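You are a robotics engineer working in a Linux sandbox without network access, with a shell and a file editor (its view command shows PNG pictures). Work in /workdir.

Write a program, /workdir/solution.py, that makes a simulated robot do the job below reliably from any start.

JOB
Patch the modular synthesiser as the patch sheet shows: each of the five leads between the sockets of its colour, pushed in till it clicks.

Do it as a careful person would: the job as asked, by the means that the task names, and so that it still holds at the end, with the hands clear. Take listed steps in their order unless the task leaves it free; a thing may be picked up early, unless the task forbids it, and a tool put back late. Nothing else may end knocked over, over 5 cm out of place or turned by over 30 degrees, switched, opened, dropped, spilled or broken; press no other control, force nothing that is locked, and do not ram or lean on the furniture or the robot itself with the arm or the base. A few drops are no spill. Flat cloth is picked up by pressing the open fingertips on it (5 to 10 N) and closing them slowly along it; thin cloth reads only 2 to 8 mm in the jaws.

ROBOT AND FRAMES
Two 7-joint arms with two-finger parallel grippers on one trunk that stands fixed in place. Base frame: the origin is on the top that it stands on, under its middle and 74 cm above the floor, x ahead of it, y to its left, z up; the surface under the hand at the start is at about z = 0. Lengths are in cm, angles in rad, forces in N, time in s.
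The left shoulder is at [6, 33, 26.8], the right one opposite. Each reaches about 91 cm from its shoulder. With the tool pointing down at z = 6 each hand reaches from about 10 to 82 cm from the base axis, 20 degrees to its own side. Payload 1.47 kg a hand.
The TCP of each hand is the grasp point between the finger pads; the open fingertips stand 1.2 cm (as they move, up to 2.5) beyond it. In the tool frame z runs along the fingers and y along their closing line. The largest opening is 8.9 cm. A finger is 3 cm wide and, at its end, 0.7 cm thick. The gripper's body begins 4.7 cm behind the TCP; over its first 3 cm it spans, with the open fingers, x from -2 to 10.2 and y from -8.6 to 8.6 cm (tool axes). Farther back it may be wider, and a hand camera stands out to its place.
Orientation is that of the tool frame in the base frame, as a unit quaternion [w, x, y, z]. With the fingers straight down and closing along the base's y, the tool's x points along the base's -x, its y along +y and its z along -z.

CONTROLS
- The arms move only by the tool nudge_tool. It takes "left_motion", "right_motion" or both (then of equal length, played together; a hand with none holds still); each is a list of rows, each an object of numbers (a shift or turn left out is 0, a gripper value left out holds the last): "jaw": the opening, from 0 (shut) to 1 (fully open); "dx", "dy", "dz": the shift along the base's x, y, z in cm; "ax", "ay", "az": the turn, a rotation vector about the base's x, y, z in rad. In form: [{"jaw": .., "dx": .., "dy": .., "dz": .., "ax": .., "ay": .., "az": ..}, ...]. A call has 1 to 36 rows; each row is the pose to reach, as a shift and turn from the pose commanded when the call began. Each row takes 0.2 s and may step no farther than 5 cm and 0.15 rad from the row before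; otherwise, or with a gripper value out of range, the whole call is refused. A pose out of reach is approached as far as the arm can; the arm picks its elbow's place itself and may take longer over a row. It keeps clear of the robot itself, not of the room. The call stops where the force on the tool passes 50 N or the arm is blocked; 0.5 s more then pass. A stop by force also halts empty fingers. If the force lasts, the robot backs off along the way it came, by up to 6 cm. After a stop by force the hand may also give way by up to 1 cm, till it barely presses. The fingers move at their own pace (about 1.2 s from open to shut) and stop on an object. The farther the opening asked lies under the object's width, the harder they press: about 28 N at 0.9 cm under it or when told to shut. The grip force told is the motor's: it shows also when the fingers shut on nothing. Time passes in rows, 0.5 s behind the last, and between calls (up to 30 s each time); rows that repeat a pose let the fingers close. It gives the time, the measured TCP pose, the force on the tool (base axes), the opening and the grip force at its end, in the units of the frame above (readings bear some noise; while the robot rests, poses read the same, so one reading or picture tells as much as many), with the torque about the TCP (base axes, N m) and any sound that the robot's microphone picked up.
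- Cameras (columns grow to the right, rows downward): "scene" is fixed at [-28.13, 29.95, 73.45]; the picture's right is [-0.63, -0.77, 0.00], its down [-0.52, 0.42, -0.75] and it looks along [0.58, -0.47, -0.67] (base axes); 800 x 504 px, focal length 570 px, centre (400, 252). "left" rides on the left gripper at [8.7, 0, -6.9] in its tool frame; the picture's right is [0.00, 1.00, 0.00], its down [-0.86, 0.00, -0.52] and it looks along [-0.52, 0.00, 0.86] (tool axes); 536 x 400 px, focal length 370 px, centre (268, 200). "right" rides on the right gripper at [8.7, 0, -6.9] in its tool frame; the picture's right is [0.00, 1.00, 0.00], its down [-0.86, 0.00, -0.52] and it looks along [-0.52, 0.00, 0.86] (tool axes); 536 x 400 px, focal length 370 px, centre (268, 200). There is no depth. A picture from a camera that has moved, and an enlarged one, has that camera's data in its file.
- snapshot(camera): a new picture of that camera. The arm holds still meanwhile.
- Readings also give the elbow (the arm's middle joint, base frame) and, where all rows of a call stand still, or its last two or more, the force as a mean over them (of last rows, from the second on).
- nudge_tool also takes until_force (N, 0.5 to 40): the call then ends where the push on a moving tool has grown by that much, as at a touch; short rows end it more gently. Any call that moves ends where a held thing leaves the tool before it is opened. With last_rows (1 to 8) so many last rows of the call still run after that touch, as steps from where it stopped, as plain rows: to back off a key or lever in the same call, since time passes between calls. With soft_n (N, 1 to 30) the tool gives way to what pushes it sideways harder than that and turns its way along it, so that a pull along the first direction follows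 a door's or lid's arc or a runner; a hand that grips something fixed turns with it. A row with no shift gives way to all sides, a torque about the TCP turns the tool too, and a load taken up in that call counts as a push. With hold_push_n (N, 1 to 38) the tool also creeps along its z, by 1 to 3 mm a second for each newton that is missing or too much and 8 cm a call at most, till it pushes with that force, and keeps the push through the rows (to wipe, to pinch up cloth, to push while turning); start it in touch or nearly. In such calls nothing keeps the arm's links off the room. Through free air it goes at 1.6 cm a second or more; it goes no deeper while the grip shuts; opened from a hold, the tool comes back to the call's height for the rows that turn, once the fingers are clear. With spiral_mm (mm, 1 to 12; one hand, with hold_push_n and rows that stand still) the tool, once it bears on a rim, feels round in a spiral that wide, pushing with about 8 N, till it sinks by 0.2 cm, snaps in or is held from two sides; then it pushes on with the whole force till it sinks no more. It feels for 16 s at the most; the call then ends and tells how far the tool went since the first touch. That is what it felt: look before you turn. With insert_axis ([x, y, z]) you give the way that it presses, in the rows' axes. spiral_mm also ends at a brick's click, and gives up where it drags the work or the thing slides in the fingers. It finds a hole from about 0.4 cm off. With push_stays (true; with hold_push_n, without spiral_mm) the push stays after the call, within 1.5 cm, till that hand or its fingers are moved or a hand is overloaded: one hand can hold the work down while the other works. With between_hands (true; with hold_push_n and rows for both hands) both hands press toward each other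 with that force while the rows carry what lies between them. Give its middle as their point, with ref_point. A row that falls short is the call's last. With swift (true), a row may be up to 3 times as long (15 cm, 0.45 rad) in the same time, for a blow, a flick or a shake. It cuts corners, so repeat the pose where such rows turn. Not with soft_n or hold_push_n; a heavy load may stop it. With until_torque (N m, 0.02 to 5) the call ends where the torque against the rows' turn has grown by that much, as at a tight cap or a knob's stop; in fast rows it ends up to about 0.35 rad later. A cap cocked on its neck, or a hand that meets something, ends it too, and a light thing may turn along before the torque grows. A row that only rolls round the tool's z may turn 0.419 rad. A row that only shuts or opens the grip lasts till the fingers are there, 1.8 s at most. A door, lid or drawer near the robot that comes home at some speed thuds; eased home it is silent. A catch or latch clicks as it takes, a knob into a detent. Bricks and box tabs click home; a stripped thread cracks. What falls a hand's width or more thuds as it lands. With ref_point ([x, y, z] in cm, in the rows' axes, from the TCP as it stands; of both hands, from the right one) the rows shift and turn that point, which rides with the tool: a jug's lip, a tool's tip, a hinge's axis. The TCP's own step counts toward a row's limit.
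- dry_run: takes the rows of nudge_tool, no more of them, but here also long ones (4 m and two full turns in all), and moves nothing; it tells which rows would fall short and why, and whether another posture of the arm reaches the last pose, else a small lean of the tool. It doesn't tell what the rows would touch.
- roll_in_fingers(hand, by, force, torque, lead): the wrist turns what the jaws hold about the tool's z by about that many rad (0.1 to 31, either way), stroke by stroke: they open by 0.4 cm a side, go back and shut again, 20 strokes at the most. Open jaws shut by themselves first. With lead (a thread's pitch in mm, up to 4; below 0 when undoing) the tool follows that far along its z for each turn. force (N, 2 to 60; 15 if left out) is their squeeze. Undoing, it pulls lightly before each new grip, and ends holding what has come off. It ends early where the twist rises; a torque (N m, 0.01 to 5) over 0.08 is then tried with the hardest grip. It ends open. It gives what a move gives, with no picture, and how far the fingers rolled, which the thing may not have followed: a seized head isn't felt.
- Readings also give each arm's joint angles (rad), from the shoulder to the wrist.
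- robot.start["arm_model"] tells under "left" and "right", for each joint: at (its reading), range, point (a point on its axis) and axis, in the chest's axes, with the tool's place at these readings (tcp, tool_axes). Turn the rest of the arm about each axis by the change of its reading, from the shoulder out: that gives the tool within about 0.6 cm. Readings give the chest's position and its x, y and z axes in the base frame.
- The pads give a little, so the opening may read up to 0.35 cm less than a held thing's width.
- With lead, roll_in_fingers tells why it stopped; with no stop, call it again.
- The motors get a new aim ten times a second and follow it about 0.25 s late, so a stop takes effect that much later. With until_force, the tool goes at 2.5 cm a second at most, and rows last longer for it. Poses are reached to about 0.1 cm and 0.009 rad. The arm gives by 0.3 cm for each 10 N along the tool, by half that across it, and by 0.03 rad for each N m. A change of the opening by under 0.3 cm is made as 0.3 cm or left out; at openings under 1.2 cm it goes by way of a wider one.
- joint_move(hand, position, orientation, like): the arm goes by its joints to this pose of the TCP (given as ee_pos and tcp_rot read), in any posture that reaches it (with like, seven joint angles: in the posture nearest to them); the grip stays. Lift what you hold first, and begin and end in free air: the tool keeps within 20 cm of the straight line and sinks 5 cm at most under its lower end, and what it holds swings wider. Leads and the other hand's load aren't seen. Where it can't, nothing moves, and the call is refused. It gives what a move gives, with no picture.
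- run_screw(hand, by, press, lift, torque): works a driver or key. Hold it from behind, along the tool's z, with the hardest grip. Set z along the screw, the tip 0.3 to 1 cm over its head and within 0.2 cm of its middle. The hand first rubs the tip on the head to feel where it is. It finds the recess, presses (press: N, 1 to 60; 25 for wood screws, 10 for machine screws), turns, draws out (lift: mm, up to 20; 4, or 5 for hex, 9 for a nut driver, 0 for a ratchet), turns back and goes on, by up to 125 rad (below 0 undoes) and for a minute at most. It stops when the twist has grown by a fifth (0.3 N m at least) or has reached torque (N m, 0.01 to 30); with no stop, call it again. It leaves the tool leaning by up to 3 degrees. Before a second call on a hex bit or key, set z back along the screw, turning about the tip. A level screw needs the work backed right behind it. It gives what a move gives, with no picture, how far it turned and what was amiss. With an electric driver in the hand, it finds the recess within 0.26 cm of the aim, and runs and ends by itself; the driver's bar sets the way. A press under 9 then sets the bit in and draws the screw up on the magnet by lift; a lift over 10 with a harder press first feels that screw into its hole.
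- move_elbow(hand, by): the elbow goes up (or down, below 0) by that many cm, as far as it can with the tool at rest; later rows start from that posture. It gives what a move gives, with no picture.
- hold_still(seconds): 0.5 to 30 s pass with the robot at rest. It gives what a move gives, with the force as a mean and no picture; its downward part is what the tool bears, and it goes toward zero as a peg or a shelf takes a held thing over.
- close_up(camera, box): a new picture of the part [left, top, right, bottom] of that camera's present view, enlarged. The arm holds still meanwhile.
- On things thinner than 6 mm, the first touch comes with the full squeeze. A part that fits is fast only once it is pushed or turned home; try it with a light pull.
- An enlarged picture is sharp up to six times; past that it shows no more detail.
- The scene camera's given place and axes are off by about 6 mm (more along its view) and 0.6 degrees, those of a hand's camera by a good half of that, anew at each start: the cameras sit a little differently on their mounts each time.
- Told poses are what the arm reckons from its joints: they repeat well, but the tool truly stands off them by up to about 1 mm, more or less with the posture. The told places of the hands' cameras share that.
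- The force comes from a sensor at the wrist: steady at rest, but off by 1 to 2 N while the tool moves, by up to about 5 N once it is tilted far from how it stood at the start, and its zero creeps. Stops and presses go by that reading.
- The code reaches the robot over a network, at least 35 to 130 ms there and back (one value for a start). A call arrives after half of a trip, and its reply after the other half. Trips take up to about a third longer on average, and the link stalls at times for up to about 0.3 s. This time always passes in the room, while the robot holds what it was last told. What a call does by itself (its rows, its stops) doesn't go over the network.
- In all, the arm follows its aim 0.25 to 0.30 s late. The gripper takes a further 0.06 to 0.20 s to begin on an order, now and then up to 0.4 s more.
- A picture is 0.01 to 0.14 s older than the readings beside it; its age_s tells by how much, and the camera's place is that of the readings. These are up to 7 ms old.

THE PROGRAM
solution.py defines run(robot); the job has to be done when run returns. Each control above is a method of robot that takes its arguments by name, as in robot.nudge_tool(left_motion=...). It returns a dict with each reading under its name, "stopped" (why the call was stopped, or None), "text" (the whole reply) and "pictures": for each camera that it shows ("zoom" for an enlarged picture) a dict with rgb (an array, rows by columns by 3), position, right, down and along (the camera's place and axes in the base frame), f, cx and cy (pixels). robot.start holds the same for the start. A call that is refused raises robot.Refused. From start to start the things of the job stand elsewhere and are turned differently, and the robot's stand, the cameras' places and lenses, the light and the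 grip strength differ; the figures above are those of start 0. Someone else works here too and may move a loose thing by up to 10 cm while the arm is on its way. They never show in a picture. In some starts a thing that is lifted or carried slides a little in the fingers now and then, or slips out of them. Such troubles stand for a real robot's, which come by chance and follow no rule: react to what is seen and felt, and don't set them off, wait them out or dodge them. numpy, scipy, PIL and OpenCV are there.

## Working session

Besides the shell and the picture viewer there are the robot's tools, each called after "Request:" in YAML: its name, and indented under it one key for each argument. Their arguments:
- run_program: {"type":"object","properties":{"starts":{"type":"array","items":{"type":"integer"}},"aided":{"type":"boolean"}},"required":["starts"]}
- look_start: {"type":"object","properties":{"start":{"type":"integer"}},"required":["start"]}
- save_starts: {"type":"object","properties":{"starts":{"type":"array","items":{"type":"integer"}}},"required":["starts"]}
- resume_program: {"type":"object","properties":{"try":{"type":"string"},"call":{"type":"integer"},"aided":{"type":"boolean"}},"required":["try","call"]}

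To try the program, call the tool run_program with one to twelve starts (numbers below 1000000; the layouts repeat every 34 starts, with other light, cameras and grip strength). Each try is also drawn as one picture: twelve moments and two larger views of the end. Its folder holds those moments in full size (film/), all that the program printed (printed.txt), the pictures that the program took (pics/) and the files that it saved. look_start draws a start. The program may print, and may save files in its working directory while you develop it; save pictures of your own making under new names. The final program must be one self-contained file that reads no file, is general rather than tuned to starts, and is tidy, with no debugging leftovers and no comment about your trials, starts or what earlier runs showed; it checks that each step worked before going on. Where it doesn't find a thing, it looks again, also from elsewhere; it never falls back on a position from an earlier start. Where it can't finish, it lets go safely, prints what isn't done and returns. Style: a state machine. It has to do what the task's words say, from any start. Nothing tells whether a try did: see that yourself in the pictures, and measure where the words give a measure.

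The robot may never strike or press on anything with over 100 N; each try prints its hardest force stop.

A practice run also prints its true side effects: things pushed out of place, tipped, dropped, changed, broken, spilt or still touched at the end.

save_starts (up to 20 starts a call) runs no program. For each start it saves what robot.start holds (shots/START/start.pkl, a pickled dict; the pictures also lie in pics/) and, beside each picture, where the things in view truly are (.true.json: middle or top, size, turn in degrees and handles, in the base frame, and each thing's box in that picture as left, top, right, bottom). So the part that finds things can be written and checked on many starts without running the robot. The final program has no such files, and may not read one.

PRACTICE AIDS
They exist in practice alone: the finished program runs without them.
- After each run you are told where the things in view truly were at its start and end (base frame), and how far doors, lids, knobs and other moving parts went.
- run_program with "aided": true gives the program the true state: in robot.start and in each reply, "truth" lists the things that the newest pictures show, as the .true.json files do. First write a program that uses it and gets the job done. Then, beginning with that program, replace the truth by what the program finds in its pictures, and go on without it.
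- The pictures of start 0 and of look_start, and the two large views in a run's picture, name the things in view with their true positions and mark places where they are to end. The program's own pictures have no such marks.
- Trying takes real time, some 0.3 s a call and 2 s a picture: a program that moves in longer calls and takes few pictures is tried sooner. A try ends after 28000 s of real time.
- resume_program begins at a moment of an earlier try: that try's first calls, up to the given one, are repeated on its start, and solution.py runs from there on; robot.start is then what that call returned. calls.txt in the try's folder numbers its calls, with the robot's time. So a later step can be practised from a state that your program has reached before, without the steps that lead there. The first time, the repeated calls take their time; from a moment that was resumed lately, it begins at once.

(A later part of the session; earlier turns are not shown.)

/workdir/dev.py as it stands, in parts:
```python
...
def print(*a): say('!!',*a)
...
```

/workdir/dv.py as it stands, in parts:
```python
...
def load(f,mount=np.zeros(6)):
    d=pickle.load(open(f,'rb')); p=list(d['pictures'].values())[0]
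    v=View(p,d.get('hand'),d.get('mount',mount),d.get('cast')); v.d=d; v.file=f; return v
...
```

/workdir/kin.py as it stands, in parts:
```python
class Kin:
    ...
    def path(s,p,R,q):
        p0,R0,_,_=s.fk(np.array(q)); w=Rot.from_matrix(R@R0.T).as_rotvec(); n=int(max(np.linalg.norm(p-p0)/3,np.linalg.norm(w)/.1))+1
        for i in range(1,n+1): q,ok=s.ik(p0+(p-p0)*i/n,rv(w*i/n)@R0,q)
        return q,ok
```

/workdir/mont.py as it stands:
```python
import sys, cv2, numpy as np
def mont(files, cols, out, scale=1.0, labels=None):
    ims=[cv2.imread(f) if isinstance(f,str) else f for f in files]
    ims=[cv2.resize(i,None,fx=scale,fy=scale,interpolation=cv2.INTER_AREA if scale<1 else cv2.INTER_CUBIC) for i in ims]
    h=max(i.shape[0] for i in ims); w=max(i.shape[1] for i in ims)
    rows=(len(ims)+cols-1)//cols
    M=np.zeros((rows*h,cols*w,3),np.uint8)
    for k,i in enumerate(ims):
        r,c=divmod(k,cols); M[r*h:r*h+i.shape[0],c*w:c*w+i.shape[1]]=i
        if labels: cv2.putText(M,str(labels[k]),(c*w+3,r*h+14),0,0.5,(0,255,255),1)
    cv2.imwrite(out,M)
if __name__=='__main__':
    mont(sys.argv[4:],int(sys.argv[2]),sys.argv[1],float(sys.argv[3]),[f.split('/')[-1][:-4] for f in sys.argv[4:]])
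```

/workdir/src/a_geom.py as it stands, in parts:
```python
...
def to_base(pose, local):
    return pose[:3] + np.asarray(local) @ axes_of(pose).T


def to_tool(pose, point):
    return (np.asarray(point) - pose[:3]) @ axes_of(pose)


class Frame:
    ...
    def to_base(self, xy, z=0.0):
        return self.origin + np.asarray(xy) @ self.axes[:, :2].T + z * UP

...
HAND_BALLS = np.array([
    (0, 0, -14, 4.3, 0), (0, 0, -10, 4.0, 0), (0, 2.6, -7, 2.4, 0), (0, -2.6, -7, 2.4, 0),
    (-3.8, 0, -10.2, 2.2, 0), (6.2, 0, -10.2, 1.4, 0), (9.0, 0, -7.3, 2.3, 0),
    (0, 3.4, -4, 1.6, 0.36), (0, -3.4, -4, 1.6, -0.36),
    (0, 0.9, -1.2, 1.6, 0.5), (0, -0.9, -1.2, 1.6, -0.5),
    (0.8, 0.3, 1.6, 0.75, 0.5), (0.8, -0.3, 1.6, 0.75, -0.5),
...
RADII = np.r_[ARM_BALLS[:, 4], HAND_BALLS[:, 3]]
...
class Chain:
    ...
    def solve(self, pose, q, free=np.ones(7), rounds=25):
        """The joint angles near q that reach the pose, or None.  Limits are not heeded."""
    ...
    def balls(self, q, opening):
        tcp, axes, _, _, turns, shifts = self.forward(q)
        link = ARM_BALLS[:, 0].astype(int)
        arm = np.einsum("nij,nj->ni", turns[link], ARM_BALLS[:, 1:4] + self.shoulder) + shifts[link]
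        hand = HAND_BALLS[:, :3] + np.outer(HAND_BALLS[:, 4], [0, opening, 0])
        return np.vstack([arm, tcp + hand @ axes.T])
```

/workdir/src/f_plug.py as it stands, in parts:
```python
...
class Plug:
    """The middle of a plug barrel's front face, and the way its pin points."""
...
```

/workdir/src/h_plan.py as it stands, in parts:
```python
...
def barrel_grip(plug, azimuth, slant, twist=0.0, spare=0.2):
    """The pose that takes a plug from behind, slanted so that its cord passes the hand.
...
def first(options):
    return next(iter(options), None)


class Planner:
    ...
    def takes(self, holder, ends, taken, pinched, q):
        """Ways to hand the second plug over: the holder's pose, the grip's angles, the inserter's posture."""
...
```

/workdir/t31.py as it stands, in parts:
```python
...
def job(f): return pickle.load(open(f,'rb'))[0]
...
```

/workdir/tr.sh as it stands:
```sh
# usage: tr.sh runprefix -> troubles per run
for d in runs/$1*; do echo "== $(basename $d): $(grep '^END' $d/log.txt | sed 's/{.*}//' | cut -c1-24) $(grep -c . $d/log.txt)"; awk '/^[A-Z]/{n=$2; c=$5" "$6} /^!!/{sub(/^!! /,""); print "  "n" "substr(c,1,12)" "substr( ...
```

```bash
cd /workdir && for s in 53 59; do grep -n -A7 "^TAKE" runs/027_start$s/log.txt | grep -E "TAKE|plug_in_air|stopped" | cut -c1-230 | head -14; done; cat t62.py | head -30; cat dv.py
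```

```text
20:TAKE #107 t=191 real=377 white left 
21-   #114 plug_in_air 0.69 [17.57 12.75 23.87] [-0.    0.86 -0.5 ] err [-0.03 -0.03  0.02] tilt 60/60
23-   #127 stopped in row 14 (right hand): the force on the tool changed by as much as [] [('right', [16.92, 8.64, 9.23], [-0.2, 0.3, -0.2], 1.16)] d-0.02
25-   #132 stopped in row 20 (right hand): the force on the tool changed by as much as ['heard: snap'] [('right', [18.33, 8.58, 7.61], [0.1, 2.3, -0.3], 1.16)] d1.62
57:TAKE #253 t=483 real=924 yellow right 
58-   #261 plug_in_air 0.61 [19.68  7.94 23.77] [ 0.02 -0.62 -0.79] err [ 0.16 -0.   -0.02] tilt 38/38
59-!! TAKE: the yellow plug has turned in the fingers
61:TAKE #268 t=504 real=971 yellow right 
62-   #276 plug_in_air 0.84 [19.56  7.84 23.87] [ 0.02 -0.61 -0.79] err [ 0.14 -0.01  0.09] tilt 37/38
63-   #279 stopped in row 4 (left hand): the force on the tool changed by as much as w [] [('left', [19.08, 9.3, 26.83], [-0.7, 1.1, -0.6], 3.4)] 
64-!! TAKE: something is in the way of the plug
66:TAKE #286 t=525 real=1009 yellow right 
67-   #294 plug_in_air 0.89 [19.6   7.87 23.79] [-0.   -0.64 -0.77] err [ 0.21  0.05 -0.02] tilt 40/40
68-   #297 stopped in row 4 (left hand): the force on the tool changed by as much as w [] [('left', [19.27, 9.49, 26.58], [0.1, 0.8, -0.6], 3.43)] 
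17:TAKE #97 t=181 real=331 white left 
18-   #105 plug_in_air 0.78 [19.51 -0.05 23.65] [-0.    0.87 -0.5 ] err [-0.09 -0.03 -0.11] tilt 60/60
20-   #119 stopped in row 15 (right hand): the force on the tool changed by as much as [] [('right', [17.33, -4.59, 9.23], [-0.2, -0.2, 1.1], 1.16)] d0.05
22-   #123 stopped in row 20 (right hand): the force on the tool changed by as much as [] [('right', [18.78, -4.5, 8.35], [-0.1, 0.7, 1.0], 1.16)] d0.88
23-   #124 stopped in row 16 (right hand): the force on the tool changed by as much as ['heard: snap'] [('right', [18.78, -4.45, 7.82], [0.2, -0.6, 1.0], 1.16)] d1.41
55:TAKE #252 t=484 real=1010 green right 
56-   #259 plug_in_air 0.79 [ 18.2  -10.41  23.75] [ 0.02 -0.68 -0.74] err [ 0.09 -0.2  -0.19] tilt 43/41
57-!! TAKE: the green plug has turned in the fingers
59:TAKE #268 t=506 real=1060 green right 
60-   #278 plug_in_air 0.83 [21.66 -9.58 23.85] [ 0.22 -0.66 -0.72] err [ 0.26 -0.08 -0.11] tilt 44/42
61-   #281 stopped in row 4 (left hand): the force on the tool changed by as much as w [] [('left', [20.71, -7.92, 26.56], [1.0, 1.2, 0.9], 3.36)] 
62-!! TAKE: something is in the way of the plug
64:TAKE #290 t=534 real=1116 green right 
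65-   #299 stopped in row 3 (right hand): the held thing left the tool; the commanded  ['heard: thud'] [('left', [16.66, -5.86, 28.98], [1.2, 0.5, 0.5], 4.96)] 
from t31 import *
for r,n in (('61',213),('65',279),('42',None),('53',None),('58',48),('61',341),('38',396)):
    D='runs/027_start'+r
    if n is None:
        Ls=open(D+'/log.txt').read().split('\n'); k=[i for i,l in enumerate(Ls) if 'fell short' in l][0]; print('\n'.join(l[:150] for l in Ls[k-3:k+1])); n=int(Ls[k+1].split()[1][1:])
    f=min(glob.glob(D+'/job*.pk'),key=lambda f:abs(int(f[-6:-3])-n)); j=job(f); a=j.arms
    print(r,f[-9:],j.state.name,j.holder)
    for h in HANDS:
        if not a.at_home(h): print('  ',h,a.pose[h].round(1),'q',a.q[h].round(2),'slack %.2f'%a.chain[h].slack(a.q[h]),'w',a.width[h],'gap %.1f %.1f'%(a.gap(a.q,True,None,[h]),a.gap(a.q,False,None,[h])))
print(a.chain['left'].low.round(2),a.chain['left'].high.round(2))
import pickle,sys,time,glob,os,json
for _f in sorted(glob.glob('/workdir/src/[a-z]_*.py')): exec(compile(open(_f).read(),_f,'exec'))
from mont import mont
np.set_printoptions(precision=2,suppress=True,linewidth=170)
def load(f,mount=np.zeros(6)):
    d=pickle.load(open(f,'rb')); p=list(d['pictures'].values())[0]
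    v=View(p,d.get('hand'),d.get('mount',mount),d.get('cast')); v.d=d; v.file=f; return v
def bgr(v): return np.clip(v.rgb if hasattr(v,'rgb') else v,0,255).astype(np.uint8)[...,::-1].copy()
def pt(p,k=1): return tuple(int(round(x*k)) for x in p)
def draw(im,v,p,c=(255,0,255),k=1):
    px,_=outline_pixels(v,p.front[None],p.axis[None])
    for q in px[0]: cv2.circle(im,pt(q+.5-.5/k,k),1 if k>1 else 0,c,-1)
    return im
def crop(v,p,size=3.2,out=200,extra=()):
    c=v.project(p.along(-.9)); r=size*v.scale(p.front); k=out/(2*r)
    M=np.array([[k,0,out/2-k*c[0]],[0,k,out/2-k*c[1]]]); im=cv2.warpAffine(bgr(v),M,(out,out),flags=cv2.INTER_CUBIC)
    for pl,col in ((p,(255,0,255)),)+tuple((e,(255,255,0)) for e in extra):
        px,_=outline_pixels(v,pl.front[None],pl.axis[None])
        for q in px[0]: cv2.circle(im,pt(M@np.r_[q,1]),1,col,-1)
    return im
def truth_plugs(v,c=None):
    return [t for t in v.d['truth'] if t['name']==(c or v.d['colour'])+' mini plug']
def logline(D,n,what):
    import re
    for l in open(D+'/log.txt'):
        m=re.match(r'\s+#(\d+) %s (\S+) \[(.*?)\] \[(.*?)\]'%what,l)
        if m and int(m.group(1))==n: return Plug([float(x) for x in m.group(3).split()],[float(x) for x in m.group(4).split()],float(m.group(2)))
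```

```bash
cd /workdir && cat > t63.py <<'E'
from t31 import *
names=['a%d'%i for i in range(20)]+['h14','h10','b+','b-','back','brk','cam','k+','k-','f+','f-','t1','t2','t3','t4']
for r,n,tip,pl in (('53',268,(19.08,9.3,26.83),Plug([19.56,7.84,23.87],[.02,-.61,-.79])),('53',286,(19.27,9.49,26.58),Plug([19.6,7.87,23.79],[0,-.64,-.77])),('59',268,(20.71,-7.92,26.56),Plug([21.66,-9.58,23.85],[.22,-.66,-.72])),('53',107,None,Plug([17.57,12.75,23.87],[0,.86,-.5]))):
    D='runs/027_start'+r; j=job(D+'/job%03d.pk'%n); a=j.arms
    f=sorted(g for g in glob.glob(D+'/v*take*pkl') if int(os.path.basename(g)[1:4])>n)[1]; d=pickle.load(open(f,'rb')); P=d['pose']
    ins=j.inserter; hol=j.holder
    print(r,n,f[-22:],P[hol].round(1),P[ins].round(1))
    plan=first(j.plan.takes(hol,j.ends,j.seated,j.pinched,a.q)); ang=plan[1]
    g=barrel_grip(pl,*ang); print('  angles',ang,'grip',g.round(1))
    for name,pose in (('grip',g),)+((('touch',np.r_[tip,g[3:]]),) if tip else ()):
        A=to_base(pose,HAND_BALLS[:,:3]+np.outer(HAND_BALLS[:,4],[0,3.4,0])); qh=a.chain[hol].solve(P[hol],a.q[hol]); B=a.chain[hol].balls(qh,.35)
        G=np.linalg.norm(A[:,None]-B,axis=-1)-HAND_BALLS[:,3:4]-RADII
        o=np.dstack(np.unravel_index(np.argsort(G.ravel()),G.shape))[0][:6]
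        print('  ',name,[(names[20+i],names[k],round(G[i,k],2)) for i,k in o],'cam in holder',to_tool(P[hol],A[6]).round(1))
E
python t63.py
```

```text
53 268 3/v276_take_yellow.pkl [  19.4    5.3   24.7 -449.8   29.9   -0.1] [ 15.8  12.5  29.4 595.3 -15.6 -22.6]
  angles (-90, 15.0, 35) grip [  19.1    9.3   26.6 -124.7  -15.7  -22.2]
   grip [('t2', 'f-', np.float64(0.05)), ('t2', 'f+', np.float64(0.96)), ('t2', 't4', np.float64(1.0)), ('t1', 't3', np.float64(1.27)), ('t2', 't3', np.float64(1.42)), ('t4', 'f-', np.float64(1.42))] cam in holder [-5.3  6.4 -9.4]
   touch [('t2', 'f-', np.float64(0.12)), ('t2', 'f+', np.float64(0.98)), ('t2', 't4', np.float64(1.21)), ('t1', 't3', np.float64(1.4)), ('t4', 'f-', np.float64(1.44)), ('t2', 't3', np.float64(1.59))] cam in holder [-5.5  6.5 -9.6]
53 286 3/v294_take_yellow.pkl [  19.4    5.3   24.7 -450.    30.2    0. ] [ 16.   12.5  29.6 595.2 -15.3 -21.4]
  angles (-90, 15.0, 35) grip [  19.2    9.4   26.5 -125.6  -17.9  -22.7]
   grip [('t2', 'f-', np.float64(0.14)), ('t2', 't4', np.float64(0.97)), ('t2', 'f+', np.float64(1.06)), ('t1', 't3', np.float64(1.26)), ('t2', 't3', np.float64(1.41)), ('t4', 't4', np.float64(1.45))] cam in holder [-5.9  6.2 -9.2]
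   touch [('t2', 'f-', np.float64(0.25)), ('t2', 't4', np.float64(1.1)), ('t2', 'f+', np.float64(1.17)), ('t1', 't3', np.float64(1.34)), ('t2', 't3', np.float64(1.54)), ('t4', 't4', np.float64(1.59))] cam in holder [-6.   6.2 -9.3]
59 268 59/v278_take_green.pkl [  22.3  -11.9   24.9 -430.4   29.6    0. ] [ 16.5  -6.   29.  253.8 -20.6 -25.1]
  angles (-70, 15.0, 35) grip [  20.8   -8.1   26.4 -107.   -21.8  -24.7]
   grip [('t2', 'f-', np.float64(0.09)), ('t2', 't4', np.float64(0.91)), ('t2', 'f+', np.float64(1.01)), ('t1', 't3', np.float64(1.16)), ('t4', 't4', np.float64(1.31)), ('t2', 't3', np.float64(1.36))] cam in holder [-6.5  6.1 -9. ]
   touch [('t2', 'f-', np.float64(0.26)), ('t2', 't4', np.float64(1.07)), ('t2', 'f+', np.float64(1.13)), ('t1', 't3', np.float64(1.32)), ('t4', 't4', np.float64(1.47)), ('t2', 't3', np.float64(1.49))] cam in holder [-6.7  6.2 -9.1]
53 107 53/v114_take_white.pkl [17.7 15.4 24.8 90.2 30.  -0. ] [  20.7    7.4   29.1 -630.   -44.5   -0.2]
  angles (90, 15.0, 0) grip [ 17.6  10.5  26.   90.  -44.8   0. ]
   grip [('t1', 't3', np.float64(1.24)), ('cam', 'back', np.float64(1.32)), ('t2', 't4', np.float64(1.36)), ('t1', 'f+', np.float64(1.58)), ('t2', 'f-', np.float64(1.62)), ('t3', 't3', np.float64(1.72))] cam in holder [-9.5 -0.1 -9.2]
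```

```bash
cd /workdir && bash tr.sh 027 | cut -c1-330 | grep -A1 -E "38|50|58|65" | head -12; grep -n -E "refine_lying|^PICK|^CLEAR|^SEARCH|^!!" runs/027_start58/log.txt | head -24 | cut -c1-150; cat sc.py
```

```text
== 027_start36: END 8  1288.4 2566.70460 165
  #317 red right PICK: the red lead is caught
  #383 red right PICK: the red lead is caught
  #536 red right PICK: the right hand does not hold the red plug
--
  #650 white right PUT_BACK: the white lead is caught
== 027_start38: END 6  868.5 1651.436986 121
  #152 green right PICK: the right hand does not hold the green plug
--
== 027_start50: END 6  1181.6 2238.39550 152
  #161 green right INSERT_FIRST: something is in the way of the plug
--
4:CLEAR #41 t=64 real=101 white left ['barrel', (0, -38)]
5:   #45 refine_lying 1.01 [13.68 26.24  0.56] [-0.92 -0.38 -0.03] err [-0.09 -0.12 -0.02] tilt 89/90
6:!! CLEAR: the left hand fell short
8:SEARCH #54 t=82 real=128 white left 
11:CLEAR #68 t=106 real=171 white left ['barrel', (0, -38)]
12:   #71 refine_lying 0.94 [15.37 22.36  0.56] [-0.92 -0.39 -0.02] err [ 0.   -0.09 -0.02] tilt 89/90
14:PICK #81 t=137 real=223 white left ['pin', (0, 0)]
15:   #84 refine_lying 1.02 [28.02 24.85  0.59] [-0.47 -0.89 -0.01] err [-0.06 -0.05 -0.  ] tilt 90/90
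28:!! TAKE: the white plug is not to be seen
39:CLEAR #175 t=301 real=568 green right ['barrel', (0, 25)]
40:   refine_lying none
42:CLEAR #184 t=313 real=590 green right ['barrel', (0, 37)]
43:   refine_lying none
45:CLEAR #190 t=321 real=602 yellow right ['barrel', (0, -25)]
46:   #198 refine_lying 1.00 [10.35 -4.55  0.59] [-0.96 -0.28 -0.01] err [ 0.02 -0.   -0.  ] tilt 89/90
48:PICK #208 t=360 real=657 yellow right ['pin', (0, 0)]
49:   #211 refine_lying 0.91 [21.54 -1.98  0.58] [-0.91 -0.42 -0.02] err [-0.05 -0.   -0.  ] tilt 89/90
69:PICK #292 t=517 real=1026 red right ['pin', (0, 0)]
70:   #299 refine_lying 0.92 [ 26.21 -45.5    0.57] [-0.91 -0.42 -0.02] err [ 0.03 -0.03 -0.02] tilt 89/90
90:PICK #381 t=681 real=1430 blue left ['pin', (0, 0)]
91:   #385 refine_lying 0.95 [14.15 11.25  0.6 ] [-1.   -0.09 -0.01] err [-0.05  0.03  0.01] tilt 89/90
110:SEARCH #461 t=831 real=1785 blue left 
113:CLEAR #489 t=871 real=1852 green right ['barrel', (0, 25)]
114:   refine_lying none
# usage: sc.py run:call ... -> montage of the scene pictures taken at (or just after) those log call numbers, or views 'run:vN'
from dv import *
ims=[]
for a in sys.argv[1:]:
    r,n=a.split(':'); D=glob.glob('runs/%s_start%s'%tuple(r.split('s')))[0]
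    if n[0]=='v':
        f=min(glob.glob(D+'/v[0-9]*'),key=lambda f:abs(int(os.path.basename(f)[1:4])-int(n[1:]))); im=cv2.resize(bgr(load(f)),(536,400)); lab=os.path.basename(f)
    else:
        fs=sorted(glob.glob(D+'/pics/*_scene.png'),key=lambda f:int(os.path.basename(f).split('_')[0]))[1:]
        st=[(l.split()[0],int(l.split()[1][1:])) for l in open(D+'/log.txt') if l[0].isupper() and l.split()[1][0]=='#']
        ends=[(b[1],a[0]) for a,b in zip(st,st[1:]+[('',9999)]) if a[0] not in('CHOOSE','SURVEY')][:len(fs)]
        k=min(range(len(ends)),key=lambda k:abs(ends[k][0]-int(n))); im=cv2.imread(fs[k])[50:450,130:666]; lab='after %s #%d'%ends[k][::-1]
    im=(255*(im/255.)**.75).astype(np.uint8); im=cv2.resize(im,(480,358),interpolation=cv2.INTER_AREA); cv2.putText(im,r+' '+lab,(4,16),0,.5,(255,0,255)); ims.append(im)
ims+=[ims[0]*0]*(-len(ims)%3 if len(ims)>3 else 0)
cv2.imwrite('tmp/a.png',np.vstack([np.hstack(ims[i:i+3]) for i in range(0,len(ims),3)]))
```

```bash
cd /workdir && grep -n -B4 "in the way" runs/027_start38/log.txt runs/027_start50/log.txt | grep -E "refine|stopped" | cut -c1-260; grep -n -B4 "does not hold" runs/027_start65/log.txt | cut -c1-200
```

```text
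runs/027_start50/log.txt-38-   #175 stopped in row 13 (left hand): the force on the tool changed by as much as  [] [('left', [18.11, -0.66, 8.53], [-1.7, -1.0, 1.0], 1.21)] d0.73
runs/027_start50/log.txt-41-   #186 stopped in row 1 (left hand): the force on the tool changed by as much as w [] [('left', [18.26, -0.39, 7.58], [-0.3, -0.1, 1.0], 2.56)] d2.01
61-   #257 refine_lying 0.95 [18.85  8.75  0.66] [-0.96  0.29  0.05] err [ 0.01 -0.11  0.02] tilt 93/90
62-CATCH #264 t=482 real=939 yellow left 
63-   #273 plug_in_air 0.91 [22.68  0.28 21.67] [ 0.08 -0.08 -0.99] err [ 0.01 -0.04  0.07] tilt 7/7
64-   #275 plug_in_air 0.78 [22.66  0.23 21.62] [ 0.08 -0.11 -0.99] err [-0.01 -0.07  0.01] tilt 8/7
65:!! CATCH: the right hand does not hold the yellow plug
66-RECOVER #279 t=506 real=990 yellow left 
67-CATCH #286 t=518 real=1008 yellow left 
68-   #296 plug_in_air 0.91 [23.03  0.72 21.6 ] [ 0.1  -0.08 -0.99] err [ 0.04  0.1  -0.01] tilt 8/7
69-   #298 plug_in_air 0.88 [23.    0.71 21.55] [ 0.07 -0.1  -0.99] err [ 0.03  0.11 -0.06] tilt 7/7
70:!! CATCH: the right hand does not hold the yellow plug
```

```bash
cd /workdir && grep -n -B3 "does not hold" runs/027_start38/log.txt runs/027_start50/log.txt | grep -E "refine|stopped" | cut -c10-230 | head -8; python sc.py 027s58:v182 027s58:v188 027s58:183 027s38:v156 027s65:v275 027s65:279; ls runs/027_start50/v*pick_blue* | head -3
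```

```text
start38/log.txt-33-   #155 refine_lying 0.89 [ 30.47 -31.17   0.58] [-0.66  0.75 -0.01] err [-0.04  0.05 -0.01] tilt 89/90
start38/log.txt-34-   #158 stopped in row 5 (right hand): the force on the tool changed by as much as  [] [('right', [29.38, -29.92, 3.52], [-0.1, 0.0, 0.1], 1.96)] 
start50/log.txt-91-   #390 refine_lying 0.76 [22.29 30.69  0.6 ] [-0.98 -0.19 -0.  ] err [ 0.07 -0.04  0.  ] tilt 90/90
start50/log.txt-92-   #393 stopped in row 8 (left hand): the force on the tool changed by as much as w [] [('left', [21.34, 30.51, 3.46], [0.0, -0.7, 1.5], 1.96)] 
start50/log.txt-125-   #547 refine_lying 0.92 [21.89 32.29  0.56] [-0.93 -0.35 -0.02] err [ 0.03  0.01 -0.01] tilt 89/90
start50/log.txt-126-   #550 stopped in row 4 (left hand): the force on the tool changed by as much as w [] [('left', [22.77, 32.62, 4.06], [-0.1, -0.6, 0.5], 2.56)] 
start50/log.txt-133-   #601 refine_lying 0.80 [21.94 32.3   0.54] [-0.93 -0.36 -0.04] err [ 0.08  0.03 -0.03] tilt 88/90
start50/log.txt-134-   #604 stopped in row 8 (left hand): the force on the tool changed by as much as w [] [('left', [21.08, 31.88, 3.58], [-0.5, -0.8, 2.1], 2.0)] ls: cannot access 'runs/027_start50/v*pick_blue*': No such file or directory
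```

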